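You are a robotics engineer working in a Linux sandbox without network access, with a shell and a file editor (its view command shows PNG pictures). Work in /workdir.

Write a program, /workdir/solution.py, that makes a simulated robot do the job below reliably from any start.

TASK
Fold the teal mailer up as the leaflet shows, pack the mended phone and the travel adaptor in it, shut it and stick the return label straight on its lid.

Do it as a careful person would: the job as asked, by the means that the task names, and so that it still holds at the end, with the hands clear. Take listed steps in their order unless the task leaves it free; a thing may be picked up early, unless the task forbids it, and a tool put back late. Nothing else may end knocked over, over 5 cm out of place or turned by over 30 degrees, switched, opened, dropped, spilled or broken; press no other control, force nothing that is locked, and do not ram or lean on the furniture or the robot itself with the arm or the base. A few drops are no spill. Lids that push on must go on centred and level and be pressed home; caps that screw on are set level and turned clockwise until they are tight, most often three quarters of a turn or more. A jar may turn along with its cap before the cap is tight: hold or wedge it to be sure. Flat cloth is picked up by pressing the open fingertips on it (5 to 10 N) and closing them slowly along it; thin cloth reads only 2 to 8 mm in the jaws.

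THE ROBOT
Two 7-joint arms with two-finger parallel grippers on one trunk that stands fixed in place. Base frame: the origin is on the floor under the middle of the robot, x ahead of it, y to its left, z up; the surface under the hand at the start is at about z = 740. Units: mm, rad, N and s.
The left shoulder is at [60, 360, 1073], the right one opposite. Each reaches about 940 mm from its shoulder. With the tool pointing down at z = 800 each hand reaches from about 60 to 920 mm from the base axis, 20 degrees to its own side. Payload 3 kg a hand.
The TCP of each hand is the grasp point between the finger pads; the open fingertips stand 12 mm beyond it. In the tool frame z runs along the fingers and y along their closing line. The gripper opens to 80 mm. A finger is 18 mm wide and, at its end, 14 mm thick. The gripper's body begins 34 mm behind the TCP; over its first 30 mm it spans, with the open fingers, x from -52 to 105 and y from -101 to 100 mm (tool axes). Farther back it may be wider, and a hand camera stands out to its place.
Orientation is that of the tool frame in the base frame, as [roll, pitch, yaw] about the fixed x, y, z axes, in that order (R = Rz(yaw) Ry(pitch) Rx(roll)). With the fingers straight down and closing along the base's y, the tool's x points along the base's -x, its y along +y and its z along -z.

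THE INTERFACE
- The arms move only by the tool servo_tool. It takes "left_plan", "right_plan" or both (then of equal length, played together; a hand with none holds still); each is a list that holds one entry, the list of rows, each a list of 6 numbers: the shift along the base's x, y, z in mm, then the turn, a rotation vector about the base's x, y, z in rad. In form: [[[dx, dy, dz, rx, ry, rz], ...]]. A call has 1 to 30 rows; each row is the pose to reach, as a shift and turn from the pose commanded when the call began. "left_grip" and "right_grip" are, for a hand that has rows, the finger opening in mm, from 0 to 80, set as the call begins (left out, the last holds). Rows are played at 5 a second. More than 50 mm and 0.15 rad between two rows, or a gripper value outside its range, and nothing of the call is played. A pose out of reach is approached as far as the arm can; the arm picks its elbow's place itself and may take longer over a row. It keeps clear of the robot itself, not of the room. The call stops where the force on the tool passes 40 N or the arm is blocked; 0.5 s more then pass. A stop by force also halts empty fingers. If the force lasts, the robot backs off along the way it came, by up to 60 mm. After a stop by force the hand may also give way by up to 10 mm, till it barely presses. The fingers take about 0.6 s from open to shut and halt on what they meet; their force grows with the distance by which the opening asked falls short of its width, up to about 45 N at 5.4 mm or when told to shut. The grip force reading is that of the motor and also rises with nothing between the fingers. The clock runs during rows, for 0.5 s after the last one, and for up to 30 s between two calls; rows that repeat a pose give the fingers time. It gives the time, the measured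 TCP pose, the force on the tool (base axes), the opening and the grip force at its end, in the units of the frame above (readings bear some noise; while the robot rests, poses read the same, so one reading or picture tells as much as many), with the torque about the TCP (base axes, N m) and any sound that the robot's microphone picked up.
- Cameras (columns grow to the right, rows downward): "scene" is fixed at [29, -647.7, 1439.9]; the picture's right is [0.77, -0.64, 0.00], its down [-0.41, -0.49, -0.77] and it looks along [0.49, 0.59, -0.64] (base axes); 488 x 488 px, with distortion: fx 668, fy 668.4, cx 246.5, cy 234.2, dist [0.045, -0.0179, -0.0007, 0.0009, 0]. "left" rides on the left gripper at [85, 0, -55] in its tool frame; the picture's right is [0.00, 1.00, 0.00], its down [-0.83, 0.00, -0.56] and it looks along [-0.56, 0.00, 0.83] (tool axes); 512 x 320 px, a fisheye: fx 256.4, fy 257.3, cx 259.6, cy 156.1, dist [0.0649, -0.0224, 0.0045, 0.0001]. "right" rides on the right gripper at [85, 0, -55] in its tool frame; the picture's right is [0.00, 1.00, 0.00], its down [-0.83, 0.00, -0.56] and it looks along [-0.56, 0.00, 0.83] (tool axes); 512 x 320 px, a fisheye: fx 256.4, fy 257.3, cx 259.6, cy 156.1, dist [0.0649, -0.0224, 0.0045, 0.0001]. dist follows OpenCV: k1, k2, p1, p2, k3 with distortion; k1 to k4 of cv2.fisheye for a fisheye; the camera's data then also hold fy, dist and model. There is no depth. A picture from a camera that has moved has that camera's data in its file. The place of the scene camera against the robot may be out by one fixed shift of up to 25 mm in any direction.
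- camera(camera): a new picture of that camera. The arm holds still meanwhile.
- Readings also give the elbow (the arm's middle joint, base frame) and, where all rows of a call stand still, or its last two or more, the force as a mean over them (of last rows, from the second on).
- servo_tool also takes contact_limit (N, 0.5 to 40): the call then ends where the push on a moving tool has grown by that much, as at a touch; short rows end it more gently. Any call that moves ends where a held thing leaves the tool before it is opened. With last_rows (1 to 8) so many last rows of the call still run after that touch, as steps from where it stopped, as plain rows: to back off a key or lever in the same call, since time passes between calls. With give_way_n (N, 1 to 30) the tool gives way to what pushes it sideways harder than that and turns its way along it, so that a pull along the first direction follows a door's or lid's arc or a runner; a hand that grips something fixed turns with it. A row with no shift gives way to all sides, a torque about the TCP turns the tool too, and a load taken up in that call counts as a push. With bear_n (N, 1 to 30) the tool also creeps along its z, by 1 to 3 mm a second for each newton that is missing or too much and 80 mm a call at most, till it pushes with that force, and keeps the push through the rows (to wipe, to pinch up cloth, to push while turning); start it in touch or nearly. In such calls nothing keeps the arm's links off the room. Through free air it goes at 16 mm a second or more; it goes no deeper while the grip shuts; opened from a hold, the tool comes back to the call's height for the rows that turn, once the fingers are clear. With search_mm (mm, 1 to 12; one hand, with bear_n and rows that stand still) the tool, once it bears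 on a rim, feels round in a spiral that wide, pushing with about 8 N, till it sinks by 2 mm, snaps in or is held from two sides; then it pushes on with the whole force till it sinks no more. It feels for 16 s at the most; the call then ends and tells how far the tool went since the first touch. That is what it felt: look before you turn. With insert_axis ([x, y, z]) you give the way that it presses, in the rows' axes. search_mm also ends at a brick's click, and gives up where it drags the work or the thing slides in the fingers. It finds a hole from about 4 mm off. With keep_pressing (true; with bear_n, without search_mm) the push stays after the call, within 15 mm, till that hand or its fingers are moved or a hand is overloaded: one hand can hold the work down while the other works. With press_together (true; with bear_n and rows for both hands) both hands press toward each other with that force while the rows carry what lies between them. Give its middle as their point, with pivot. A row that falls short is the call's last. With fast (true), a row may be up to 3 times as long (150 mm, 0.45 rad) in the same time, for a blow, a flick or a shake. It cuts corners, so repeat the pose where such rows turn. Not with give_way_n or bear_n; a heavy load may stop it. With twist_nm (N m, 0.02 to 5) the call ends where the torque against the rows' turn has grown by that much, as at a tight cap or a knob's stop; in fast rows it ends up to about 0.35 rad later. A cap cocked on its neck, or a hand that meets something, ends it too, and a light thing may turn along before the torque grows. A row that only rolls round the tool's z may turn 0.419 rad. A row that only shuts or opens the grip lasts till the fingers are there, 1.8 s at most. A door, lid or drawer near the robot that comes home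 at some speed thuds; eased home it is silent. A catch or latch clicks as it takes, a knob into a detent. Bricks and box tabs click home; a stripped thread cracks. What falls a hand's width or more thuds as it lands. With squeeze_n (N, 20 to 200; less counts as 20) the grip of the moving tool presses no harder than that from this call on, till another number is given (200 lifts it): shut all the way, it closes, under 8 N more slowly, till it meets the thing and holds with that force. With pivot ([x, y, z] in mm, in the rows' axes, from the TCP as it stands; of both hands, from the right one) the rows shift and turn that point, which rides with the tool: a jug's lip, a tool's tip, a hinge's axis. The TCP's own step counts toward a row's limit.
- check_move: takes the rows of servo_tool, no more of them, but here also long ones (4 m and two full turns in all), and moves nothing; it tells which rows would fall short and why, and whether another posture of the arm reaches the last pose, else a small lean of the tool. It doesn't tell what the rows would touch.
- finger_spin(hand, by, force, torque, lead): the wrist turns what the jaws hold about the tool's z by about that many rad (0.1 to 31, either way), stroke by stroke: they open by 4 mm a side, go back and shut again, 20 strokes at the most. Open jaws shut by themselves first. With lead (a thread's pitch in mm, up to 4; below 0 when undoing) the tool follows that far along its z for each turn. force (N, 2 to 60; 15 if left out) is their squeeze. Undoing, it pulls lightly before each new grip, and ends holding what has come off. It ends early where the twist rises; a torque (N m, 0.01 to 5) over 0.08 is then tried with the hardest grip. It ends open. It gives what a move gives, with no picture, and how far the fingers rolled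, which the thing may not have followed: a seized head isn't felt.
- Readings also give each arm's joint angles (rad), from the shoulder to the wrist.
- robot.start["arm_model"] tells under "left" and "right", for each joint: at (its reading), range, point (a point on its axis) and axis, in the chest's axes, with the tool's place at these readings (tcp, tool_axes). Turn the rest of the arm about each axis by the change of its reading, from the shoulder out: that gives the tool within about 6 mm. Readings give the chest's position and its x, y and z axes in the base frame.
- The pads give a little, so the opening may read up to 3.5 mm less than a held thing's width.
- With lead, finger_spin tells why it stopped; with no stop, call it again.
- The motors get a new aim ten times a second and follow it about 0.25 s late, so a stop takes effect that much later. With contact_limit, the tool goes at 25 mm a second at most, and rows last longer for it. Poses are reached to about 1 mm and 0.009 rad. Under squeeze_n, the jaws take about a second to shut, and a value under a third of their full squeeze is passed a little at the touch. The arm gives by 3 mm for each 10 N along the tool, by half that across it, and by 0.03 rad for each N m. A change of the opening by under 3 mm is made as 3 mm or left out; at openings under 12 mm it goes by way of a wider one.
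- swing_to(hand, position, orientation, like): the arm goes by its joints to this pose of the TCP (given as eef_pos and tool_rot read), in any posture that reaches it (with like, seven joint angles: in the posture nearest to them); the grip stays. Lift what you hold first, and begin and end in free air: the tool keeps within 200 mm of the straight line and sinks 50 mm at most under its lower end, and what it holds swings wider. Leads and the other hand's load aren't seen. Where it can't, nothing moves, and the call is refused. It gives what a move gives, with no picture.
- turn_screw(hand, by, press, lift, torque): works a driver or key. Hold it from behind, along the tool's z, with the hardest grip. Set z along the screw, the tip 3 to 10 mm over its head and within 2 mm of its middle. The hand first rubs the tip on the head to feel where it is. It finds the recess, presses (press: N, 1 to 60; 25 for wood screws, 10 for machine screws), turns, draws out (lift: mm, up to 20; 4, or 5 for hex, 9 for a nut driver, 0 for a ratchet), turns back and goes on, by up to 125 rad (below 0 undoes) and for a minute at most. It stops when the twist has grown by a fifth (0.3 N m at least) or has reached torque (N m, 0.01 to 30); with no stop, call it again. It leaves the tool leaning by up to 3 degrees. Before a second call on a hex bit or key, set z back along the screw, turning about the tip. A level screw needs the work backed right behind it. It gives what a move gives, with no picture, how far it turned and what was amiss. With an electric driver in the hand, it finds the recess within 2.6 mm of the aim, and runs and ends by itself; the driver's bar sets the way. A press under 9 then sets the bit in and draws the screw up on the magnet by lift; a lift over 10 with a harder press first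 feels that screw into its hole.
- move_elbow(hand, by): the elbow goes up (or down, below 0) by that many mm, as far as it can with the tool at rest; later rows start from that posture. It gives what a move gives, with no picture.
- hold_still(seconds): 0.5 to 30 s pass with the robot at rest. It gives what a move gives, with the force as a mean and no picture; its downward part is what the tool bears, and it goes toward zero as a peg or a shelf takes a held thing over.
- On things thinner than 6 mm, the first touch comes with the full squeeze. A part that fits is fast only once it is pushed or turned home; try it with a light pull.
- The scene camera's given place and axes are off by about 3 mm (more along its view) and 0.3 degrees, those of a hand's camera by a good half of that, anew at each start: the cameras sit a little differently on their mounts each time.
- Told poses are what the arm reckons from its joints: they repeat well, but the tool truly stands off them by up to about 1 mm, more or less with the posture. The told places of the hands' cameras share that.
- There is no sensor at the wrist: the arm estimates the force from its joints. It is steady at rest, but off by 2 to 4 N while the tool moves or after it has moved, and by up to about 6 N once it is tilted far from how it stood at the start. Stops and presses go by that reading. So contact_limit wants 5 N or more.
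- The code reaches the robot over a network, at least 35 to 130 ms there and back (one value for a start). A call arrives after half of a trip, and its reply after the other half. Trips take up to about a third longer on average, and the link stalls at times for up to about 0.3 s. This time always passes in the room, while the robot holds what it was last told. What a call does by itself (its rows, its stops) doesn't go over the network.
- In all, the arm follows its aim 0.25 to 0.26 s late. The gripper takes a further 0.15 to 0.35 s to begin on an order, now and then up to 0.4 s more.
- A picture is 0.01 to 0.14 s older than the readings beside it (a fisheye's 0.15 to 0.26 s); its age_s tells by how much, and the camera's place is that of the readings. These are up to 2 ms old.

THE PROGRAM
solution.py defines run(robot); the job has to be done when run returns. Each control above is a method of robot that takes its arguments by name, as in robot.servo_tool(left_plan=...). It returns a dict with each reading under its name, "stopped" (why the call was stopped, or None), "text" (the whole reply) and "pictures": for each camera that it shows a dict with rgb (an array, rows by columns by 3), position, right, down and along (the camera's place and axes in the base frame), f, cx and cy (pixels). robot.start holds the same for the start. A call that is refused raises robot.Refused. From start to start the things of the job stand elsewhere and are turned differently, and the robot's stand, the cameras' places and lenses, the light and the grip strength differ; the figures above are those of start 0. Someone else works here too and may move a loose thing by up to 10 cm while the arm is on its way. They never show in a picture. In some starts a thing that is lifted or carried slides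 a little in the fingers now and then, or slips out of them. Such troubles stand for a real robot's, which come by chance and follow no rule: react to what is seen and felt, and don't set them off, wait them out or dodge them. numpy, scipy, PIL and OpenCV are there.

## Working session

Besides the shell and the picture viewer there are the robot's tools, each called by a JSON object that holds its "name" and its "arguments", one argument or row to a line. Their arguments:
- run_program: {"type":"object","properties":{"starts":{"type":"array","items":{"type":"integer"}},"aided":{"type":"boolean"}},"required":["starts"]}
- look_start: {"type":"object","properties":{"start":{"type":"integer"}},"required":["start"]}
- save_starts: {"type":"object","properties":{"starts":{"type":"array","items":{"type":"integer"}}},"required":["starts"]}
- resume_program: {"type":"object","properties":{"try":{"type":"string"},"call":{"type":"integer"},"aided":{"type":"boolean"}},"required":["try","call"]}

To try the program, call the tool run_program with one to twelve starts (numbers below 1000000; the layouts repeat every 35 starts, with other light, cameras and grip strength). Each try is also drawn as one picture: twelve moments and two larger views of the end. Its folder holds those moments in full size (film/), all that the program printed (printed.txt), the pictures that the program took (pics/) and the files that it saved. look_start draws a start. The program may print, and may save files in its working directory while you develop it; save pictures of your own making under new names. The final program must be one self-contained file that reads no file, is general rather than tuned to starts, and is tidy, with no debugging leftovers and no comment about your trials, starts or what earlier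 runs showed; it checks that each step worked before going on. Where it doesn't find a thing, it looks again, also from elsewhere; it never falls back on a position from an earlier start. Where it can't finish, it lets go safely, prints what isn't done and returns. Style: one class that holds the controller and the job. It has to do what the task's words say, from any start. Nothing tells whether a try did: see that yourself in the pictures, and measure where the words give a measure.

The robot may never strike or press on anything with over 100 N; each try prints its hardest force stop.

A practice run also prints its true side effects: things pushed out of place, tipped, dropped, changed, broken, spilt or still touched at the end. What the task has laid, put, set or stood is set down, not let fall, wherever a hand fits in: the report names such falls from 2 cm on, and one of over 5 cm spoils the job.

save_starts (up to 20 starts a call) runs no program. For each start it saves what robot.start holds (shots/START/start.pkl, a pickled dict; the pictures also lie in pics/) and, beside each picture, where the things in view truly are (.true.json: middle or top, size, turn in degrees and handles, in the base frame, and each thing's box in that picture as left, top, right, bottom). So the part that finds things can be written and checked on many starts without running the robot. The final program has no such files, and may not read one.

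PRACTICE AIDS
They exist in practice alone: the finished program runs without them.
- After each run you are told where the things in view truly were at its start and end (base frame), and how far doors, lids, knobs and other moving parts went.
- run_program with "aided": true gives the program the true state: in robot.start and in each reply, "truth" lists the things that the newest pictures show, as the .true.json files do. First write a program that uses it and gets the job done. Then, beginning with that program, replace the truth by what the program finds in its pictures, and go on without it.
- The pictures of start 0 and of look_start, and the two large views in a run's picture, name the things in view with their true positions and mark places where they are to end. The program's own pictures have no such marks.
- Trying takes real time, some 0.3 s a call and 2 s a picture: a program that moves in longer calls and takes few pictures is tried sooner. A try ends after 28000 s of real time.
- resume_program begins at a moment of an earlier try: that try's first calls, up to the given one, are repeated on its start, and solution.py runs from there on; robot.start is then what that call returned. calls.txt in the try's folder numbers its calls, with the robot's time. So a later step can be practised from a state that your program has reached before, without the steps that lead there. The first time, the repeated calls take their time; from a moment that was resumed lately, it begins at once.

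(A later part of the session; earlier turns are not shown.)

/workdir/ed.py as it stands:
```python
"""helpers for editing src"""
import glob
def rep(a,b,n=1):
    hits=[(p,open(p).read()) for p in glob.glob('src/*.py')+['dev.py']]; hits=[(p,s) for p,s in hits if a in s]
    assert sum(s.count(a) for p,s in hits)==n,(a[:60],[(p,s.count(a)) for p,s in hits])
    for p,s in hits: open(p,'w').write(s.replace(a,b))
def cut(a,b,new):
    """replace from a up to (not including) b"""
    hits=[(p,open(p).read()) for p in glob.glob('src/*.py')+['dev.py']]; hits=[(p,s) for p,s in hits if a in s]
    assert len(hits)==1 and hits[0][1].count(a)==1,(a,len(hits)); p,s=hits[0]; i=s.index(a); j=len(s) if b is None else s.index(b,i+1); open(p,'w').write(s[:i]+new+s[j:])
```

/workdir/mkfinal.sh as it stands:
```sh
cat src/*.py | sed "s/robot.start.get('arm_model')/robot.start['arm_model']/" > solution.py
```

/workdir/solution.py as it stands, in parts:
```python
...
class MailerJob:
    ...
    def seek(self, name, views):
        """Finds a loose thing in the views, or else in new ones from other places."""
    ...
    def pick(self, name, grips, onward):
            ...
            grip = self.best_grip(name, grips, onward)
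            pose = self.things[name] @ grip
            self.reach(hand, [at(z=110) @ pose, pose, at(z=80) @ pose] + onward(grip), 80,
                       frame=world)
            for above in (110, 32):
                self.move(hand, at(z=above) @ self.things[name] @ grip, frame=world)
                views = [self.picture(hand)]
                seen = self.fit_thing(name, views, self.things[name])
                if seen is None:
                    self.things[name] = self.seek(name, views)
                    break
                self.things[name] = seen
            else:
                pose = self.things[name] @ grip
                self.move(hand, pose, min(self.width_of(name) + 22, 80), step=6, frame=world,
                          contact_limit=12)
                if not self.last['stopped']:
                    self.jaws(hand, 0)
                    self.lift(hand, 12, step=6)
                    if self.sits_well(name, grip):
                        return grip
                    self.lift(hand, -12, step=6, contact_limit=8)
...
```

```bash
cd /workdir && grep -h "\] adaptor 0" runs/158_*/log.txt | awk '{printf "%s%s ",$3,($4=="none"?"x":"")}'; echo; sh mkfinal.sh && awk 'length>100' solution.py; python3 -c "import solution" && python3 -m pyflakes solution.py 2>&1 | head; cp solution.py final_v4.py && diff final_v3.py final_v4.py
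```

```text
0.64 0.64 0.68 0.77 0.64 0.80 0.93 0.48 0.00x 0.64 0.48 0.36x 0.04x 0.76 0.52 0.38x 0.04x 0.86 0.48 0.44x 0.06x 0.80 0.50 0.44x 0.04x 0.77 0.52 0.47 0.32x 0.58 0.42x 0.29x 0.45 0.27x 0.11x 0.58 0.45 0.74 0.99 0.82 0.58 0.53 0.53 0.67 0.86 0.97 0.80 0.73 0.56 0.61 0.73 0.70 0.98 0.61 0.70 0.55 0.55 0.70 0.70 0.99 0.73 0.58 0.71 0.82 0.74 0.73 0.50 0.61 0.61 0.96 0.45 0.71 0.59 0.68 0.55 0.76 0.99 0.52 0.67 0.48 0.50 0.71 0.83 0.95 0.76 0.67 0.56 0.50 0.73 0.80 0.95 0.64 0.64 0.50 0.55 0.70 0.71 0.99 0.70 0.70 0.73 0.64 0.74 0.94 
python3.13: No module named pyflakes
9c9
< from itertools import product
---
> from itertools import islice, product
175a176
>           'upended adaptor': (vec(22, 11), 4, 43, 'bright'),
302c303
<         self.move(hand, self.here(hand), grip, hold=hold)
---
>         self.move(hand, self.here(hand), grip, hold=hold, slack=np.inf)
844c845
<     def spot(self, name, views):
---
>     def spot(self, name, views, shape=None):
850c851,858
<         return self.find_thing(name, views, within=within)
---
>         return self.find_thing(shape or name, views, within=within)
> 
>     def look_around(self, hand):
>         """Yields pictures of a hand's side of the table, each from another place."""
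>         for x, y in ((560, 300), (680, 250), (460, 420), (680, 450), (560, 100)):
>             lookout = at(x, -SIDE[hand] * y, 1060) @ tool(180, 20)
>             self.reach(hand, [lookout], 80, frame=np.eye(4))
>             yield self.picture(hand)
854,855c862,863
<         hand = 'right' if name == 'label' else 'left'
<         for x, y in ((560, 300), (680, 250), (460, 420), (680, 450), (560, 100), (None, None)):
---
>         more = self.look_around('right' if name == 'label' else 'left')
>         while views:
859,862c867
<             if x is not None:
<                 lookout = at(x, -SIDE[hand] * y, 1060) @ tool(180, 20)
<                 self.reach(hand, [lookout], 80, frame=np.eye(4))
<                 views = [self.picture(hand)]
---
>             views = list(islice(more, 1))
905a911
>         close_looks = () if name == 'upended adaptor' else (110, 32)
911c917
<             for above in (110, 32):
---
>             for above in close_looks:
953a960
>             print(f'The {name} has slipped out of the jaws.')
954a962,963
>             if name == 'adaptor':
>                 self.lay_flat()
957a967,983
>     def lay_flat(self):
>         """Lays the adaptor back where it was, if a fall has left it standing on an edge.
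> 
>         It is set down tilted well past its balance, and settles as the jaws open.
>         """
>         name, views = 'upended adaptor', list(islice(self.look_around('left'), 3))
>         pose, lying = self.spot('adaptor', views, name), self.spot('adaptor', views)
>         if pose is None or lying is not None and norm(lying[:2, 3] - pose[:2, 3]) < 50:
>             return
>         grips = [put((0, 0, 20), tool(azimuth)) for azimuth in (270, 90)]
>         end = at(*self.things['adaptor'][:3, 3]) @ rz(50) @ rx(-48) @ at(y=-11) @ grips[0]
>         self.things[name] = pose
>         with suppress(Trouble, self.robot.Refused):
>             self.carry_thing(name, grips, lambda grip: [
>                 at(z=100) @ self.things[name] @ grip, at(z=80) @ end, at(z=8) @ end, end])
>         del self.things[name]
> 
1440,1443c1466,1474
<         self.reach(hand, [push(225, 45, 35), push(135, 97, 22)] + over, 0)
<         self.move(hand, [push(195, 55, 35), push(165, 80, 28), push(135, 95, 22),
<                          push(112, 95, 22)], step=15)
<         self.jaws(hand, 40)
---
>         if self.folds[hand + ' top'] + self.folds[hand + ' inner'] < 70:
>             self.reach(hand, [push(225, 45, 35), push(135, 97, 22)] + over, 0)
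>             self.move(hand, [push(195, 55, 35), push(165, 80, 28), push(135, 95, 22),
>                              push(112, 95, 22)], step=15)
>             self.jaws(hand, 40)
>         else:  # a flap that is bent over already is stood up by the outer finger
>             over[:2] = curl(80, 68, 28), curl(63, 74, 25)
>             self.reach(hand, [curl(140, 70, 28)] + over, 40)
>             self.move(hand, [curl(120, 62, 28), curl(101, 62, 28)], step=10)
1523,1525c1554,1566
<         self.roll_side('right')
<         self.ease_clamp()
<         self.seat_tab('right')
---
>         def lock():
>             self.roll_side('right')
>             self.ease_clamp()
>             self.seat_tab('right')
> 
>         try:
>             lock()
>         except Trouble as trouble:
>             print(f'Rolling the right wall again: {trouble}')
>             self.clear_hand('right')
>             self.look('right', side_outer=(48, 10), side_top=(55, 10), side_inner=(50, 10))
>             self.demand('back', 82, 97)
>             lock()
1892c1933
<                 self.part(hand, 28, self.here(hand) @ at(z=-45))
---
>                 self.part(hand, 28, self.here(hand) @ at(z=-62))
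```

```bash
cd /workdir && python3 - <<'E'
exec(open('ed.py').read())
rep("""                if seen is None:
                    self.things[name] = self.seek(name, views)
                    break
""","""                if seen is None:
                    before, self.things[name] = self.things[name], self.seek(name, views)
                    if norm(self.things[name][:2, 3] - before[:2, 3]) < 8:
                        close_looks = close_looks[:1]  # nearer, the hand's shadow hides its edges
                    break
""")
E
sh mkfinal.sh && awk 'length>100' solution.py; python3 -c "import solution" && cp solution.py final_v4.py && sed -n '/    def pick(/,/could not be gripped/p' solution.py; grep -n "truth\|pickle\|imwrite" solution.py
```

```text
    def pick(self, name, grips, onward):
        """Takes a thing with the left hand and lifts it; gives the grip in the thing's frame.

        onward(grip) is the way that the hand is to go with it.
        """
        hand, world = 'left', np.eye(4)
        close_looks = () if name == 'upended adaptor' else (110, 32)
        for _ in range(6):
            grip = self.best_grip(name, grips, onward)
            pose = self.things[name] @ grip
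            self.reach(hand, [at(z=110) @ pose, pose, at(z=80) @ pose] + onward(grip), 80,
                       frame=world)
            for above in close_looks:
                self.move(hand, at(z=above) @ self.things[name] @ grip, frame=world)
                views = [self.picture(hand)]
                seen = self.fit_thing(name, views, self.things[name])
                if seen is None:
                    before, self.things[name] = self.things[name], self.seek(name, views)
                    if norm(self.things[name][:2, 3] - before[:2, 3]) < 8:
                        close_looks = close_looks[:1]  # nearer, the hand's shadow hides its edges
                    break
                self.things[name] = seen
            else:
                pose = self.things[name] @ grip
                self.move(hand, pose, min(self.width_of(name) + 22, 80), step=6, frame=world,
                          contact_limit=12)
                if not self.last['stopped']:
                    self.jaws(hand, 0)
                    self.lift(hand, 12, step=6)
                    if self.sits_well(name, grip):
                        return grip
                    self.lift(hand, -12, step=6, contact_limit=8)
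                self.jaws(hand, 80)
                self.lift(hand, 130)
                self.things[name] = self.seek(name, [self.picture(hand)])
        raise Trouble(f'the {name} could not be gripped')
```

{"name": "run_program", "arguments": {
  "starts": [14009,14024,14001,14004,14010,14014,14017,14019,14023,14027,14030,14034]
}}

```text
start 14009: the program ran to its end; ended at 1201 s after 754 calls; force stops 1, the hardest at 61 N; side effects: none; picture: runs/170_start14009/film.png
truly, at the start (base frame, mm): teal mailer middle [658.0, -114.0, 741.0], turned -125.0 degrees; mended phone middle [674.0, 173.0, 748.0], turned -125.0 degrees; teal mailer inside top [662.0, -117.0, 743.0], turned -125.0 degrees; travel adaptor middle [529.0, 161.0, 751.0], turned -106.0 degrees; return label middle [605.0, -345.0, 815.0], turned -121.0 degrees; label feeder middle [649.0, -371.0, 777.0], turned -121.0 degrees; teal mailer right inner wall middle [551.0, -270.0, 741.0], turned to -0.0 degrees (shut 90.0, open 0.0); teal mailer right wall top middle [571.0, -242.0, 741.0], turned to -0.0 degrees (shut 90.0, open 0.0); teal mailer right back ear middle [665.0, -249.0, 741.0], turned to 0.0 degrees (shut 90.0, open 0.0); teal mailer right outer wall middle [590.0, -213.0, 741.0], turned to -0.0 degrees (shut 90.0, open 0.0); teal mailer right lid wing middle [737.0, -290.0, 741.0], turned to 0.0 degrees (shut 90.0, open 0.0); teal mailer left front ear middle [652.0, 21.0, 741.0], turned to -0.0 degrees (shut 90.0, open 0.0); laptop disk middle [618.0, -675.0, 797.0], turned 0.0 degrees; teal mailer right front ear middle [530.0, -157.0, 741.0], turned to -0.0 degrees (shut 90.0, open 0.0); teal mailer left inner wall middle [765.0, 41.0, 741.0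], turned to -0.0 degrees (shut 90.0, open 0.0); teal mailer left wall top middle [746.0, 13.0, 741.0], turned to -0.0 degrees (shut 90.0, open 0.0)
truly, at the end (base frame, mm): teal mailer middle [534.0, 75.0, 741.0], turned -91.0 degrees; return label middle [533.0, 56.0, 804.0], turned -92.0 degrees; teal mailer left wall top middle [537.0, 160.0, 804.0], turned to 91.9 degrees (shut 90.0, open 0.0); label feeder middle [649.0, -371.0, 777.0], turned -121.0 degrees; teal mailer left outer wall middle [537.0, 163.0, 773.0], turned to 89.6 degrees (shut 90.0, open 0.0); teal mailer left lid wing middle [538.0, 151.0, 779.0], turned to 90.8 degrees (shut 90.0, open 0.0); teal mailer left inner wall middle [537.0, 156.0, 774.0], turned to 87.5 degrees (shut 90.0, open 0.0); teal mailer left front ear middle [507.0, 160.0, 772.0], turned to 89.4 degrees (shut 90.0, open 0.0); teal mailer right wall top middle [532.0, -11.0, 805.0], turned to 90.0 degrees (shut 90.0, open 0.0); teal mailer lid middle [535.0, 75.0, 802.0], turned to 91.5 degrees (shut 90.0, open 0.0); teal mailer right outer wall middle [532.0, -14.0, 773.0], turned to 89.6 degrees (shut 90.0, open 0.0); teal mailer right inner wall middle [532.0, -7.0, 774.0], turned to 89.3 degrees (shut 90.0, open 0.0); teal mailer right lid wing middle [534.0, -2.0, 779.0], turned to 90.2 degrees (shut 90.0, open 0.0); teal mailer front wall middle [483.0, 76.0, 773.0], turned to 89.2 degrees (shut 90.0, open 0.0); teal mailer back wall middle [585.0, 73.0, 773.0], turned to 91.2 degrees (shut 90.0, open 0.0); teal mailer tuck flap middle [486.0, 76.0, 772.0], turned to 88.1 degrees (shut 90.0, open 0.0)
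truly, parts that move: teal mailer right inner wall turns from 90 (shut) to 0 (open) degrees: -0 at the start, -0.2 to 109.5 on the way, 89.3 at the end; teal mailer right wall top turns from 90 (shut) to 0 (open) degrees: -0 at the start, -0.2 to 99 on the way, 90 at the end; teal mailer right back ear turns from 90 (shut) to 0 (open) degrees: 0 at the start, -0.9 to 145 on the way, 89.5 at the end; teal mailer right outer wall turns from 90 (shut) to 0 (open) degrees: -0 at the start, -1.6 to 90.3 on the way, 89.6 at the end; teal mailer right lid wing turns from 90 (shut) to 0 (open) degrees: 0 at the start, -14.5 to 172 on the way, 90.2 at the end; teal mailer left front ear turns from 90 (shut) to 0 (open) degrees: -0 at the start, -0.1 to 150.4 on the way, 89.4 at the end; teal mailer right front ear turns from 90 (shut) to 0 (open) degrees: -0 at the start, -0.5 to 137.6 on the way, 89.4 at the end; teal mailer left inner wall turns from 90 (shut) to 0 (open) degrees: -0 at the start, -0 to 111 on the way, 87.5 at the end
The mailer is folded, packed, shut and labelled.

start 14024: the program ran to its end; ended at 1235 s after 777 calls; force stops 3, the hardest at 53 N; side effects: none; picture: runs/170_start14024/film.png
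truly, at the start (base frame, mm): teal mailer middle [448.0, 14.0, 741.0], turned -108.0 degrees; mended phone middle [617.0, 235.0, 748.0], turned -118.0 degrees; teal mailer inside top [452.0, 13.0, 743.0], turned -108.0 degrees; travel adaptor middle [721.0, 362.0, 751.0], turned -3.0 degrees; return label middle [626.0, -360.0, 815.0], turned -86.0 degrees; teal mailer right back ear middle [493.0, -113.0, 741.0], turned to 0.0 degrees (shut 90.0, open 0.0); teal mailer right lid wing middle [574.0, -132.0, 741.0], turned to 0.0 degrees (shut 90.0, open 0.0); teal mailer right wall top middle [401.0, -133.0, 741.0], turned to -0.0 degrees (shut 90.0, open 0.0); teal mailer right outer wall middle [411.0, -100.0, 741.0], turned to -0.0 degrees (shut 90.0, open 0.0); teal mailer right inner wall middle [390.0, -166.0, 741.0], turned to -0.0 degrees (shut 90.0, open 0.0); teal mailer back wall middle [527.0, -12.0, 741.0], turned to -0.0 degrees (shut 90.0, open 0.0); teal mailer lid middle [605.0, -36.0, 741.0], turned to -0.0 degrees (shut 90.0, open 0.0); teal mailer right front ear middle [337.0, -63.0, 741.0], turned to -0.0 degrees (shut 90.0, open 0.0); teal mailer tuck flap middle [679.0, -60.0, 741.0], turned to -0.0 degrees (shut 90.0, open 0.0); teal mailer front wall middle [369.0, 39.0, 741.0], turned to 0.0 degrees (shut 90.0, open 0.0); label feeder middle [677.0, -357.0, 777.0], turned -86.0 degrees
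truly, at the end (base frame, mm): teal mailer middle [530.0, 74.0, 741.0], turned -92.0 degrees; return label middle [527.0, 58.0, 804.0], turned -92.0 degrees; teal mailer left wall top middle [533.0, 160.0, 805.0], turned to 88.8 degrees (shut 90.0, open 0.0); label feeder middle [677.0, -356.0, 777.0], turned -86.0 degrees; teal mailer left outer wall middle [533.0, 163.0, 773.0], turned to 89.6 degrees (shut 90.0, open 0.0); teal mailer left lid wing middle [534.0, 151.0, 779.0], turned to 90.2 degrees (shut 90.0, open 0.0); teal mailer left inner wall middle [533.0, 156.0, 774.0], turned to 90.6 degrees (shut 90.0, open 0.0); teal mailer right wall top middle [527.0, -11.0, 805.0], turned to 89.3 degrees (shut 90.0, open 0.0); teal mailer lid middle [530.0, 74.0, 802.0], turned to 91.5 degrees (shut 90.0, open 0.0); teal mailer right outer wall middle [527.0, -14.0, 773.0], turned to 89.6 degrees (shut 90.0, open 0.0); teal mailer right lid wing middle [529.0, -3.0, 779.0], turned to 89.3 degrees (shut 90.0, open 0.0); teal mailer right inner wall middle [527.0, -7.0, 774.0], turned to 90.1 degrees (shut 90.0, open 0.0); teal mailer back wall middle [581.0, 73.0, 773.0], turned to 91.2 degrees (shut 90.0, open 0.0); teal mailer front wall middle [478.0, 76.0, 773.0], turned to 89.2 degrees (shut 90.0, open 0.0); teal mailer tuck flap middle [481.0, 76.0, 772.0], turned to 88.1 degrees (shut 90.0, open 0.0); laptop disk middle [518.0, -575.0, 797.0], turned 0.0 degrees
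truly, parts that move: teal mailer right back ear turns from 90 (shut) to 0 (open) degrees: 0 at the start, -1.3 to 145.7 on the way, 89.5 at the end; teal mailer right lid wing turns from 90 (shut) to 0 (open) degrees: 0 at the start, -15.2 to 172 on the way, 89.3 at the end; teal mailer right wall top turns from 90 (shut) to 0 (open) degrees: -0 at the start, -0.2 to 89.7 on the way, 89.3 at the end; teal mailer right outer wall turns from 90 (shut) to 0 (open) degrees: -0 at the start, -1.6 to 90.4 on the way, 89.6 at the end; teal mailer right inner wall turns from 90 (shut) to 0 (open) degrees: -0 at the start, -0.4 to 111.4 on the way, 90.1 at the end; teal mailer back wall turns from 90 (shut) to 0 (open) degrees: -0 at the start, -0 to 137.8 on the way, 91.2 at the end; teal mailer lid turns from 90 (shut) to 0 (open) degrees: -0 at the start, -65.7 to 91.5 on the way, 91.5 at the end; teal mailer right front ear turns from 90 (shut) to 0 (open) degrees: -0 at the start, -0.3 to 137.3 on the way, 89.4 at the end
The mailer is folded, packed, shut and labelled.

start 14001: the program ran to its end; ended at 1209 s after 772 calls; force stops 0; side effects: none; picture: runs/170_start14001/film.png
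truly, at the start (base frame, mm): teal mailer middle [680.0, 85.0, 741.0], turned 14.0 degrees; mended phone middle [718.0, 457.0, 748.0], turned 59.0 degrees; teal mailer inside top [679.0, 89.0, 743.0], turned 14.0 degrees; travel adaptor middle [578.0, 438.0, 751.0], turned 134.0 degrees; return label middle [664.0, -221.0, 815.0], turned -106.0 degrees; teal mailer left inner wall middle [497.0, 38.0, 741.0], turned to -0.0 degrees (shut 90.0, open 0.0); teal mailer left lid wing middle [542.0, 219.0, 741.0], turned to 0.0 degrees (shut 90.0, open 0.0); teal mailer left wall top middle [530.0, 46.0, 741.0], turned to -0.0 degrees (shut 90.0, open 0.0); teal mailer tuck flap middle [620.0, 319.0, 741.0], turned to -0.0 degrees (shut 90.0, open 0.0); teal mailer left outer wall middle [564.0, 55.0, 741.0], turned to -0.0 degrees (shut 90.0, open 0.0); teal mailer left front ear middle [596.0, -21.0, 741.0], turned to -0.0 degrees (shut 90.0, open 0.0); teal mailer lid middle [639.0, 244.0, 741.0], turned to -0.0 degrees (shut 90.0, open 0.0); teal mailer left back ear middle [556.0, 137.0, 741.0], turned to 0.0 degrees (shut 90.0, open 0.0); teal mailer back wall middle [659.0, 165.0, 741.0], turned to -0.0 degrees (shut 90.0, open 0.0); teal mailer front wall middle [701.0, 5.0, 741.0], turned to 0.0 degrees (shut 90.0, open 0.0)
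truly, at the end (base frame, mm): teal mailer middle [531.0, 94.0, 741.0], turned -92.0 degrees; return label middle [531.0, 73.0, 804.0], turned -92.0 degrees; teal mailer left wall top middle [535.0, 179.0, 804.0], turned to 92.1 degrees (shut 90.0, open 0.0); teal mailer left outer wall middle [535.0, 182.0, 773.0], turned to 89.6 degrees (shut 90.0, open 0.0); teal mailer left lid wing middle [536.0, 170.0, 779.0], turned to 91.5 degrees (shut 90.0, open 0.0); teal mailer left inner wall middle [535.0, 175.0, 774.0], turned to 87.3 degrees (shut 90.0, open 0.0); teal mailer left front ear middle [505.0, 180.0, 772.0], turned to 89.4 degrees (shut 90.0, open 0.0); label feeder middle [712.0, -234.0, 777.0], turned -106.0 degrees; teal mailer lid middle [532.0, 94.0, 802.0], turned to 91.5 degrees (shut 90.0, open 0.0); teal mailer right wall top middle [528.0, 9.0, 805.0], turned to 89.9 degrees (shut 90.0, open 0.0); teal mailer front wall middle [479.0, 96.0, 773.0], turned to 89.2 degrees (shut 90.0, open 0.0); teal mailer tuck flap middle [482.0, 96.0, 772.0], turned to 88.1 degrees (shut 90.0, open 0.0); teal mailer back wall middle [582.0, 92.0, 773.0], turned to 91.2 degrees (shut 90.0, open 0.0); teal mailer right outer wall middle [528.0, 5.0, 773.0], turned to 89.6 degrees (shut 90.0, open 0.0); teal mailer right inner wall middle [528.0, 13.0, 774.0], turned to 89.4 degrees (shut 90.0, open 0.0); teal mailer right lid wing middle [530.0, 17.0, 779.0], turned to 90.1 degrees (shut 90.0, open 0.0)
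truly, parts that move: teal mailer left inner wall turns from 90 (shut) to 0 (open) degrees: -0 at the start, -0 to 108.9 on the way, 87.3 at the end; teal mailer left lid wing turns from 90 (shut) to 0 (open) degrees: 0 at the start, -15 to 172 on the way, 91.5 at the end; teal mailer left wall top turns from 90 (shut) to 0 (open) degrees: -0 at the start, -0 to 99.6 on the way, 92.1 at the end; teal mailer tuck flap turns from 90 (shut) to 0 (open) degrees: -0 at the start, -0 to 124.7 on the way, 88.1 at the end; teal mailer left outer wall turns from 90 (shut) to 0 (open) degrees: -0 at the start, -0 to 90.4 on the way, 89.6 at the end; teal mailer left front ear turns from 90 (shut) to 0 (open) degrees: -0 at the start, -0.1 to 152.1 on the way, 89.4 at the end; teal mailer lid turns from 90 (shut) to 0 (open) degrees: -0 at the start, -64.8 to 91.5 on the way, 91.5 at the end; teal mailer left back ear turns from 90 (shut) to 0 (open) degrees: 0 at the start, -0.2 to 147.4 on the way, 89.5 at the end
The mailer is folded, packed, shut and labelled.

start 14004: the program ran to its end; ended at 1246 s after 793 calls; force stops 2, the hardest at 57 N; side effects: none; picture: runs/170_start14004/film.png
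truly, at the start (base frame, mm): teal mailer middle [480.0, 81.0, 741.0], turned -129.0 degrees; mended phone middle [618.0, 473.0, 748.0], turned 143.0 degrees; teal mailer inside top [483.0, 79.0, 743.0], turned -129.0 degrees; travel adaptor middle [518.0, 350.0, 751.0], turned -72.0 degrees; return label middle [418.0, -293.0, 815.0], turned -128.0 degrees; teal mailer lid middle [608.0, -21.0, 741.0], turned to -0.0 degrees (shut 90.0, open 0.0); teal mailer right lid wing middle [546.0, -99.0, 741.0], turned to 0.0 degrees (shut 90.0, open 0.0); teal mailer back wall middle [545.0, 30.0, 741.0], turned to -0.0 degrees (shut 90.0, open 0.0); teal mailer tuck flap middle [669.0, -70.0, 741.0], turned to -0.0 degrees (shut 90.0, open 0.0); teal mailer right back ear middle [476.0, -54.0, 741.0], turned to 0.0 degrees (shut 90.0, open 0.0); teal mailer left lid wing middle [671.0, 57.0, 741.0], turned to 0.0 degrees (shut 90.0, open 0.0); teal mailer left back ear middle [611.0, 115.0, 741.0], turned to 0.0 degrees (shut 90.0, open 0.0); teal mailer right outer wall middle [405.0, -12.0, 741.0], turned to -0.0 degrees (shut 90.0, open 0.0); teal mailer right wall top middle [383.0, -40.0, 741.0], turned to -0.0 degrees (shut 90.0, open 0.0); teal mailer left outer wall middle [555.0, 175.0, 741.0], turned to -0.0 degrees (shut 90.0, open 0.0); teal mailer right inner wall middle [362.0, -66.0, 741.0], turned to -0.0 degrees (shut 90.0, open 0.0)
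truly, at the end (base frame, mm): teal mailer middle [531.0, 77.0, 741.0], turned -92.0 degrees; return label middle [530.0, 59.0, 804.0], turned -91.0 degrees; label feeder middle [457.0, -324.0, 777.0], turned -128.0 degrees; teal mailer left wall top middle [533.0, 163.0, 804.0], turned to 91.5 degrees (shut 90.0, open 0.0); teal mailer left outer wall middle [533.0, 166.0, 773.0], turned to 89.6 degrees (shut 90.0, open 0.0); teal mailer left lid wing middle [534.0, 154.0, 779.0], turned to 90.4 degrees (shut 90.0, open 0.0); teal mailer left inner wall middle [533.0, 159.0, 774.0], turned to 87.9 degrees (shut 90.0, open 0.0); teal mailer right wall top middle [528.0, -8.0, 804.0], turned to 93.1 degrees (shut 90.0, open 0.0); teal mailer lid middle [531.0, 77.0, 802.0], turned to 91.5 degrees (shut 90.0, open 0.0); laptop disk middle [518.0, -525.0, 797.0], turned 0.0 degrees; teal mailer right outer wall middle [528.0, -11.0, 773.0], turned to 89.6 degrees (shut 90.0, open 0.0); teal mailer right lid wing middle [530.0, 0.0, 779.0], turned to 90.0 degrees (shut 90.0, open 0.0); teal mailer right inner wall middle [528.0, -4.0, 773.0], turned to 86.2 degrees (shut 90.0, open 0.0); teal mailer back wall middle [582.0, 76.0, 773.0], turned to 91.2 degrees (shut 90.0, open 0.0); teal mailer front wall middle [479.0, 79.0, 773.0], turned to 89.2 degrees (shut 90.0, open 0.0); teal mailer tuck flap middle [482.0, 79.0, 772.0], turned to 88.1 degrees (shut 90.0, open 0.0)
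truly, parts that move: teal mailer lid turns from 90 (shut) to 0 (open) degrees: -0 at the start, -65.4 to 91.5 on the way, 91.5 at the end; teal mailer right lid wing turns from 90 (shut) to 0 (open) degrees: 0 at the start, -13.9 to 172 on the way, 90 at the end; teal mailer back wall turns from 90 (shut) to 0 (open) degrees: -0 at the start, -0 to 137.8 on the way, 91.2 at the end; teal mailer tuck flap turns from 90 (shut) to 0 (open) degrees: -0 at the start, -0 to 122.9 on the way, 88.1 at the end; teal mailer right back ear turns from 90 (shut) to 0 (open) degrees: 0 at the start, -1.1 to 144.1 on the way, 89.5 at the end; teal mailer left lid wing turns from 90 (shut) to 0 (open) degrees: 0 at the start, -13.7 to 172 on the way, 90.4 at the end; teal mailer left back ear turns from 90 (shut) to 0 (open) degrees: 0 at the start, 0 to 143.7 on the way, 89.5 at the end; teal mailer right outer wall turns from 90 (shut) to 0 (open) degrees: -0 at the start, -1.7 to 90.4 on the way, 89.6 at the end
The adaptor has slipped out of the jaws.
The mailer is folded, packed, shut and labelled.

start 14010: the program ran to its end; ended at 1165 s after 749 calls; force stops 1, the hardest at 40 N; side effects: none; picture: runs/170_start14010/film.png
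truly, at the start (base frame, mm): teal mailer middle [530.0, 9.0, 741.0], turned -102.0 degrees; mended phone middle [539.0, 325.0, 748.0], turned -82.0 degrees; teal mailer inside top [534.0, 8.0, 743.0], turned -102.0 degrees; travel adaptor middle [681.0, 165.0, 751.0], turned -20.0 degrees; return label middle [452.0, -420.0, 815.0], turned -63.0 degrees; teal mailer left inner wall middle [570.0, 193.0, 741.0], turned to -0.0 degrees (shut 90.0, open 0.0); teal mailer left wall top middle [563.0, 160.0, 741.0], turned to -0.0 degrees (shut 90.0, open 0.0); teal mailer left outer wall middle [556.0, 126.0, 741.0], turned to -0.0 degrees (shut 90.0, open 0.0); teal mailer right wall top middle [497.0, -143.0, 741.0], turned to -0.0 degrees (shut 90.0, open 0.0); teal mailer right inner wall middle [489.0, -176.0, 741.0], turned to -0.0 degrees (shut 90.0, open 0.0); teal mailer right outer wall middle [504.0, -109.0, 741.0], turned to -0.0 degrees (shut 90.0, open 0.0); teal mailer left front ear middle [473.0, 131.0, 741.0], turned to -0.0 degrees (shut 90.0, open 0.0); teal mailer right back ear middle [587.0, -114.0, 741.0], turned to 0.0 degrees (shut 90.0, open 0.0); teal mailer left back ear middle [633.0, 96.0, 741.0], turned to 0.0 degrees (shut 90.0, open 0.0); teal mailer right front ear middle [427.0, -79.0, 741.0], turned to -0.0 degrees (shut 90.0, open 0.0); teal mailer right lid wing middle [669.0, -124.0, 741.0], turned to 0.0 degrees (shut 90.0, open 0.0)
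truly, at the end (base frame, mm): teal mailer middle [528.0, 77.0, 741.0], turned -92.0 degrees; return label middle [526.0, 57.0, 804.0], turned -93.0 degrees; label feeder middle [497.0, -398.0, 777.0], turned -63.0 degrees; teal mailer left wall top middle [531.0, 162.0, 805.0], turned to 89.5 degrees (shut 90.0, open 0.0); teal mailer left outer wall middle [531.0, 165.0, 773.0], turned to 89.6 degrees (shut 90.0, open 0.0); teal mailer left lid wing middle [532.0, 153.0, 779.0], turned to 91.1 degrees (shut 90.0, open 0.0); teal mailer left inner wall middle [531.0, 158.0, 774.0], turned to 89.8 degrees (shut 90.0, open 0.0); teal mailer left front ear middle [502.0, 163.0, 772.0], turned to 89.4 degrees (shut 90.0, open 0.0); teal mailer right wall top middle [524.0, -8.0, 805.0], turned to 89.0 degrees (shut 90.0, open 0.0); teal mailer lid middle [528.0, 77.0, 802.0], turned to 91.5 degrees (shut 90.0, open 0.0); teal mailer right outer wall middle [524.0, -12.0, 773.0], turned to 89.6 degrees (shut 90.0, open 0.0); teal mailer right inner wall middle [524.0, -5.0, 774.0], turned to 90.3 degrees (shut 90.0, open 0.0); teal mailer right lid wing middle [526.0, 0.0, 779.0], turned to 89.7 degrees (shut 90.0, open 0.0); teal mailer back wall middle [579.0, 75.0, 773.0], turned to 91.2 degrees (shut 90.0, open 0.0); teal mailer front wall middle [476.0, 79.0, 773.0], turned to 89.2 degrees (shut 90.0, open 0.0); teal mailer tuck flap middle [479.0, 79.0, 772.0], turned to 88.1 degrees (shut 90.0, open 0.0)
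truly, parts that move: teal mailer left inner wall turns from 90 (shut) to 0 (open) degrees: -0 at the start, -0 to 109.7 on the way, 89.8 at the end; teal mailer left wall top turns from 90 (shut) to 0 (open) degrees: -0 at the start, -0 to 99.5 on the way, 89.5 at the end; teal mailer left outer wall turns from 90 (shut) to 0 (open) degrees: -0 at the start, -0 to 90.4 on the way, 89.6 at the end; teal mailer right wall top turns from 90 (shut) to 0 (open) degrees: -0 at the start, -0 to 89.5 on the way, 89 at the end; teal mailer right inner wall turns from 90 (shut) to 0 (open) degrees: -0 at the start, -0 to 112.7 on the way, 90.3 at the end; teal mailer right outer wall turns from 90 (shut) to 0 (open) degrees: -0 at the start, -1.4 to 90.4 on the way, 89.6 at the end; teal mailer left front ear turns from 90 (shut) to 0 (open) degrees: -0 at the start, -0.3 to 147.6 on the way, 89.4 at the end; teal mailer right back ear turns from 90 (shut) to 0 (open) degrees: 0 at the start, -0.6 to 143.3 on the way, 89.5 at the end
Trouble while trying to lock the left wall: stopped (left hand): the force on the tool passed its limit at 40 N (the readings are from after the stop); the commanded pose is now the measured one
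The mailer is folded, packed, shut and labelled.

start 14014: the program ran to its end; ended at 1269 s after 815 calls; force stops 2, the hardest at 54 N; side effects: none; picture: runs/170_start14014/film.png
truly, at the start (base frame, mm): teal mailer middle [702.0, -112.0, 741.0], turned 49.0 degrees; mended phone middle [635.0, 222.0, 748.0], turned -47.0 degrees; teal mailer inside top [699.0, -110.0, 743.0], turned 49.0 degrees; travel adaptor middle [767.0, 232.0, 751.0], turned 158.0 degrees; return label middle [458.0, -390.0, 815.0], turned -90.0 degrees; teal mailer left inner wall middle [578.0, -255.0, 741.0], turned to -0.0 degrees (shut 90.0, open 0.0); label feeder middle [509.0, -390.0, 777.0], turned -90.0 degrees; teal mailer left wall top middle [600.0, -229.0, 741.0], turned to -0.0 degrees (shut 90.0, open 0.0); teal mailer left outer wall middle [623.0, -203.0, 741.0], turned to -0.0 degrees (shut 90.0, open 0.0); teal mailer left back ear middle [570.0, -140.0, 741.0], turned to 0.0 degrees (shut 90.0, open 0.0); teal mailer left front ear middle [693.0, -247.0, 741.0], turned to -0.0 degrees (shut 90.0, open 0.0); teal mailer left lid wing middle [512.0, -80.0, 741.0], turned to 0.0 degrees (shut 90.0, open 0.0); teal mailer tuck flap middle [519.0, 46.0, 741.0], turned to -0.0 degrees (shut 90.0, open 0.0); teal mailer right lid wing middle [643.0, 71.0, 741.0], turned to 0.0 degrees (shut 90.0, open 0.0); teal mailer lid middle [578.0, -4.0, 741.0], turned to -0.0 degrees (shut 90.0, open 0.0); teal mailer back wall middle [639.0, -58.0, 741.0], turned to -0.0 degrees (shut 90.0, open 0.0)
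truly, at the end (base frame, mm): teal mailer middle [531.0, 71.0, 741.0], turned -91.0 degrees; return label middle [529.0, 53.0, 804.0], turned -92.0 degrees; label feeder middle [509.0, -390.0, 777.0], turned -90.0 degrees; teal mailer left wall top middle [533.0, 157.0, 805.0], turned to 89.8 degrees (shut 90.0, open 0.0); teal mailer left outer wall middle [533.0, 160.0, 773.0], turned to 89.6 degrees (shut 90.0, open 0.0); teal mailer left lid wing middle [534.0, 148.0, 779.0], turned to 90.6 degrees (shut 90.0, open 0.0); teal mailer left inner wall middle [533.0, 153.0, 774.0], turned to 89.5 degrees (shut 90.0, open 0.0); teal mailer left front ear middle [503.0, 157.0, 772.0], turned to 89.4 degrees (shut 90.0, open 0.0); teal mailer right wall top middle [529.0, -14.0, 805.0], turned to 89.8 degrees (shut 90.0, open 0.0); teal mailer lid middle [531.0, 71.0, 802.0], turned to 91.5 degrees (shut 90.0, open 0.0); teal mailer right outer wall middle [529.0, -17.0, 773.0], turned to 89.6 degrees (shut 90.0, open 0.0); teal mailer right inner wall middle [529.0, -10.0, 774.0], turned to 89.5 degrees (shut 90.0, open 0.0); teal mailer right lid wing middle [530.0, -5.0, 779.0], turned to 90.4 degrees (shut 90.0, open 0.0); teal mailer back wall middle [582.0, 70.0, 773.0], turned to 91.2 degrees (shut 90.0, open 0.0); teal mailer front wall middle [479.0, 73.0, 773.0], turned to 89.2 degrees (shut 90.0, open 0.0); teal mailer tuck flap middle [482.0, 73.0, 772.0], turned to 88.1 degrees (shut 90.0, open 0.0)
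truly, parts that move: teal mailer left inner wall turns from 90 (shut) to 0 (open) degrees: -0 at the start, -0 to 109.5 on the way, 89.5 at the end; teal mailer left wall top turns from 90 (shut) to 0 (open) degrees: -0 at the start, -0 to 99.4 on the way, 89.8 at the end; teal mailer left outer wall turns from 90 (shut) to 0 (open) degrees: -0 at the start, -0 to 90.4 on the way, 89.6 at the end; teal mailer left back ear turns from 90 (shut) to 0 (open) degrees: 0 at the start, 0 to 145.3 on the way, 89.5 at the end; teal mailer left front ear turns from 90 (shut) to 0 (open) degrees: -0 at the start, -0.7 to 146.2 on the way, 89.4 at the end; teal mailer left lid wing turns from 90 (shut) to 0 (open) degrees: 0 at the start, -14.1 to 172 on the way, 90.6 at the end; teal mailer tuck flap turns from 90 (shut) to 0 (open) degrees: -0 at the start, -0 to 123.5 on the way, 88.1 at the end; teal mailer right lid wing turns from 90 (shut) to 0 (open) degrees: 0 at the start, -14.1 to 172 on the way, 90.4 at the end
The adaptor has slipped out of the jaws.
The mailer is folded, packed, shut and labelled.

start 14017: the program ran to its end; ended at 1300 s after 808 calls; force stops 0; side effects: none; picture: runs/170_start14017/film.png
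truly, at the start (base frame, mm): teal mailer middle [639.0, 68.0, 741.0], turned -34.0 degrees; mended phone middle [595.0, 367.0, 748.0], turned 40.0 degrees; teal mailer inside top [641.0, 71.0, 743.0], turned -34.0 degrees; travel adaptor middle [694.0, 434.0, 751.0], turned -179.0 degrees; return label middle [475.0, -165.0, 815.0], turned -80.0 degrees; label feeder middle [525.0, -155.0, 777.0], turned -80.0 degrees; teal mailer front wall middle [593.0, -1.0, 741.0], turned to 0.0 degrees (shut 90.0, open 0.0); teal mailer right front ear middle [683.0, -59.0, 741.0], turned to -0.0 degrees (shut 90.0, open 0.0); teal mailer left lid wing middle [647.0, 260.0, 741.0], turned to 0.0 degrees (shut 90.0, open 0.0); teal mailer left front ear middle [504.0, 60.0, 741.0], turned to -0.0 degrees (shut 90.0, open 0.0); teal mailer left back ear middle [595.0, 196.0, 741.0], turned to 0.0 degrees (shut 90.0, open 0.0); teal mailer right outer wall middle [739.0, 1.0, 741.0], turned to -0.0 degrees (shut 90.0, open 0.0); teal mailer left inner wall middle [482.0, 173.0, 741.0], turned to -0.0 degrees (shut 90.0, open 0.0); teal mailer left wall top middle [510.0, 154.0, 741.0], turned to -0.0 degrees (shut 90.0, open 0.0); teal mailer right wall top middle [768.0, -18.0, 741.0], turned to -0.0 degrees (shut 90.0, open 0.0); teal mailer lid middle [730.0, 205.0, 741.0], turned to -0.0 degrees (shut 90.0, open 0.0)
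truly, at the end (base frame, mm): teal mailer middle [531.0, 165.0, 741.0], turned -92.0 degrees; return label middle [527.0, 148.0, 804.0], turned -91.0 degrees; label feeder middle [525.0, -155.0, 777.0], turned -80.0 degrees; teal mailer left wall top middle [534.0, 250.0, 805.0], turned to 89.8 degrees (shut 90.0, open 0.0); teal mailer left outer wall middle [534.0, 253.0, 773.0], turned to 89.6 degrees (shut 90.0, open 0.0); teal mailer left lid wing middle [535.0, 241.0, 779.0], turned to 91.0 degrees (shut 90.0, open 0.0); teal mailer left inner wall middle [534.0, 246.0, 774.0], turned to 89.5 degrees (shut 90.0, open 0.0); teal mailer lid middle [531.0, 165.0, 802.0], turned to 91.5 degrees (shut 90.0, open 0.0); teal mailer back wall middle [582.0, 163.0, 773.0], turned to 91.2 degrees (shut 90.0, open 0.0); teal mailer front wall middle [479.0, 167.0, 773.0], turned to 89.2 degrees (shut 90.0, open 0.0); teal mailer tuck flap middle [482.0, 167.0, 772.0], turned to 88.1 degrees (shut 90.0, open 0.0); laptop disk middle [568.0, -475.0, 797.0], turned 0.0 degrees; teal mailer right wall top middle [528.0, 80.0, 804.0], turned to 91.3 degrees (shut 90.0, open 0.0); drive stand middle [568.0, -475.0, 754.0], turned 0.0 degrees; teal mailer right lid wing middle [530.0, 88.0, 779.0], turned to 89.8 degrees (shut 90.0, open 0.0); teal mailer right outer wall middle [528.0, 76.0, 773.0], turned to 89.6 degrees (shut 90.0, open 0.0)
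truly, parts that move: teal mailer front wall turns from 90 (shut) to 0 (open) degrees: 0 at the start, 0 to 123.7 on the way, 89.2 at the end; teal mailer right front ear turns from 90 (shut) to 0 (open) degrees: -0 at the start, -0 to 138.2 on the way, 89.4 at the end; teal mailer left lid wing turns from 90 (shut) to 0 (open) degrees: 0 at the start, -14.1 to 172 on the way, 91 at the end; teal mailer left front ear turns from 90 (shut) to 0 (open) degrees: -0 at the start, -1.3 to 148.1 on the way, 89.4 at the end; teal mailer left back ear turns from 90 (shut) to 0 (open) degrees: 0 at the start, 0 to 144 on the way, 89.5 at the end; teal mailer right outer wall turns from 90 (shut) to 0 (open) degrees: -0 at the start, -0.9 to 90.4 on the way, 89.6 at the end; teal mailer left inner wall turns from 90 (shut) to 0 (open) degrees: -0 at the start, -0 to 109.5 on the way, 89.5 at the end; teal mailer left wall top turns from 90 (shut) to 0 (open) degrees: -0 at the start, -0 to 99.4 on the way, 89.8 at the end
The mailer is folded, packed, shut and labelled.

start 14019: the program ran to its end; ended at 1296 s after 825 calls; force stops 5, the hardest at 58 N; side effects: none; picture: runs/170_start14019/film.png
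truly, at the start (base frame, mm): teal mailer middle [651.0, 152.0, 741.0], turned 110.0 degrees; mended phone middle [659.0, 521.0, 748.0], turned 90.0 degrees; teal mailer inside top [647.0, 150.0, 743.0], turned 110.0 degrees; travel adaptor middle [447.0, 335.0, 751.0], turned -11.0 degrees; return label middle [541.0, -216.0, 815.0], turned -70.0 degrees; teal mailer left back ear middle [610.0, 23.0, 741.0], turned to 0.0 degrees (shut 90.0, open 0.0); teal mailer left wall top middle [703.0, 6.0, 741.0], turned to -0.0 degrees (shut 90.0, open 0.0); teal mailer left inner wall middle [714.0, -26.0, 741.0], turned to -0.0 degrees (shut 90.0, open 0.0); teal mailer left outer wall middle [691.0, 38.0, 741.0], turned to -0.0 degrees (shut 90.0, open 0.0); label feeder middle [589.0, -198.0, 777.0], turned -70.0 degrees; teal mailer left lid wing middle [529.0, 2.0, 741.0], turned to 0.0 degrees (shut 90.0, open 0.0); teal mailer left front ear middle [764.0, 77.0, 741.0], turned to -0.0 degrees (shut 90.0, open 0.0); teal mailer back wall middle [572.0, 124.0, 741.0], turned to -0.0 degrees (shut 90.0, open 0.0); teal mailer right inner wall middle [588.0, 329.0, 741.0], turned to -0.0 degrees (shut 90.0, open 0.0); teal mailer lid middle [496.0, 97.0, 741.0], turned to -0.0 degrees (shut 90.0, open 0.0); teal mailer right wall top middle [599.0, 297.0, 741.0], turned to -0.0 degrees (shut 90.0, open 0.0)
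truly, at the end (base frame, mm): teal mailer middle [533.0, 130.0, 741.0], turned -91.0 degrees; return label middle [531.0, 110.0, 804.0], turned -91.0 degrees; label feeder middle [587.0, -198.0, 777.0], turned -70.0 degrees; teal mailer left wall top middle [535.0, 215.0, 804.0], turned to 91.9 degrees (shut 90.0, open 0.0); teal mailer left outer wall middle [536.0, 218.0, 773.0], turned to 89.6 degrees (shut 90.0, open 0.0); teal mailer left lid wing middle [537.0, 206.0, 779.0], turned to 90.7 degrees (shut 90.0, open 0.0); teal mailer left inner wall middle [535.0, 211.0, 774.0], turned to 87.5 degrees (shut 90.0, open 0.0); teal mailer lid middle [534.0, 130.0, 802.0], turned to 91.5 degrees (shut 90.0, open 0.0); teal mailer back wall middle [584.0, 129.0, 773.0], turned to 91.2 degrees (shut 90.0, open 0.0); teal mailer front wall middle [482.0, 131.0, 773.0], turned to 89.2 degrees (shut 90.0, open 0.0); teal mailer tuck flap middle [485.0, 131.0, 772.0], turned to 88.1 degrees (shut 90.0, open 0.0); teal mailer right wall top middle [531.0, 45.0, 805.0], turned to 90.2 degrees (shut 90.0, open 0.0); teal mailer right outer wall middle [531.0, 41.0, 773.0], turned to 89.6 degrees (shut 90.0, open 0.0); laptop disk middle [568.0, -525.0, 797.0], turned 0.0 degrees; teal mailer right inner wall middle [532.0, 48.0, 774.0], turned to 89.1 degrees (shut 90.0, open 0.0); teal mailer right lid wing middle [533.0, 53.0, 779.0], turned to 89.8 degrees (shut 90.0, open 0.0)
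truly, parts that move: teal mailer left back ear turns from 90 (shut) to 0 (open) degrees: 0 at the start, 0 to 144.6 on the way, 89.5 at the end; teal mailer left wall top turns from 90 (shut) to 0 (open) degrees: -0 at the start, -0 to 99.5 on the way, 91.9 at the end; teal mailer left inner wall turns from 90 (shut) to 0 (open) degrees: -0 at the start, -0 to 112.1 on the way, 87.5 at the end; teal mailer left outer wall turns from 90 (shut) to 0 (open) degrees: -0 at the start, -0 to 90.4 on the way, 89.6 at the end; teal mailer left lid wing turns from 90 (shut) to 0 (open) degrees: 0 at the start, -14.6 to 172 on the way, 90.7 at the end; teal mailer left front ear turns from 90 (shut) to 0 (open) degrees: -0 at the start, -1.5 to 150.1 on the way, 89.4 at the end; teal mailer back wall turns from 90 (shut) to 0 (open) degrees: -0 at the start, -0.3 to 136.7 on the way, 91.2 at the end; teal mailer right inner wall turns from 90 (shut) to 0 (open) degrees: -0 at the start, -0.1 to 112.6 on the way, 89.1 at the end
Trouble while trying to fold the front wall: stopped in row 4 (right hand): the force on the tool passed its limit at 40 N (the readings are from after the stop); the commanded pose is now the measured one
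The mailer is folded, packed, shut and labelled.

start 14023: the program ran to its end; ended at 1316 s after 790 calls; force stops 0; side effects: none; picture: runs/170_start14023/film.png
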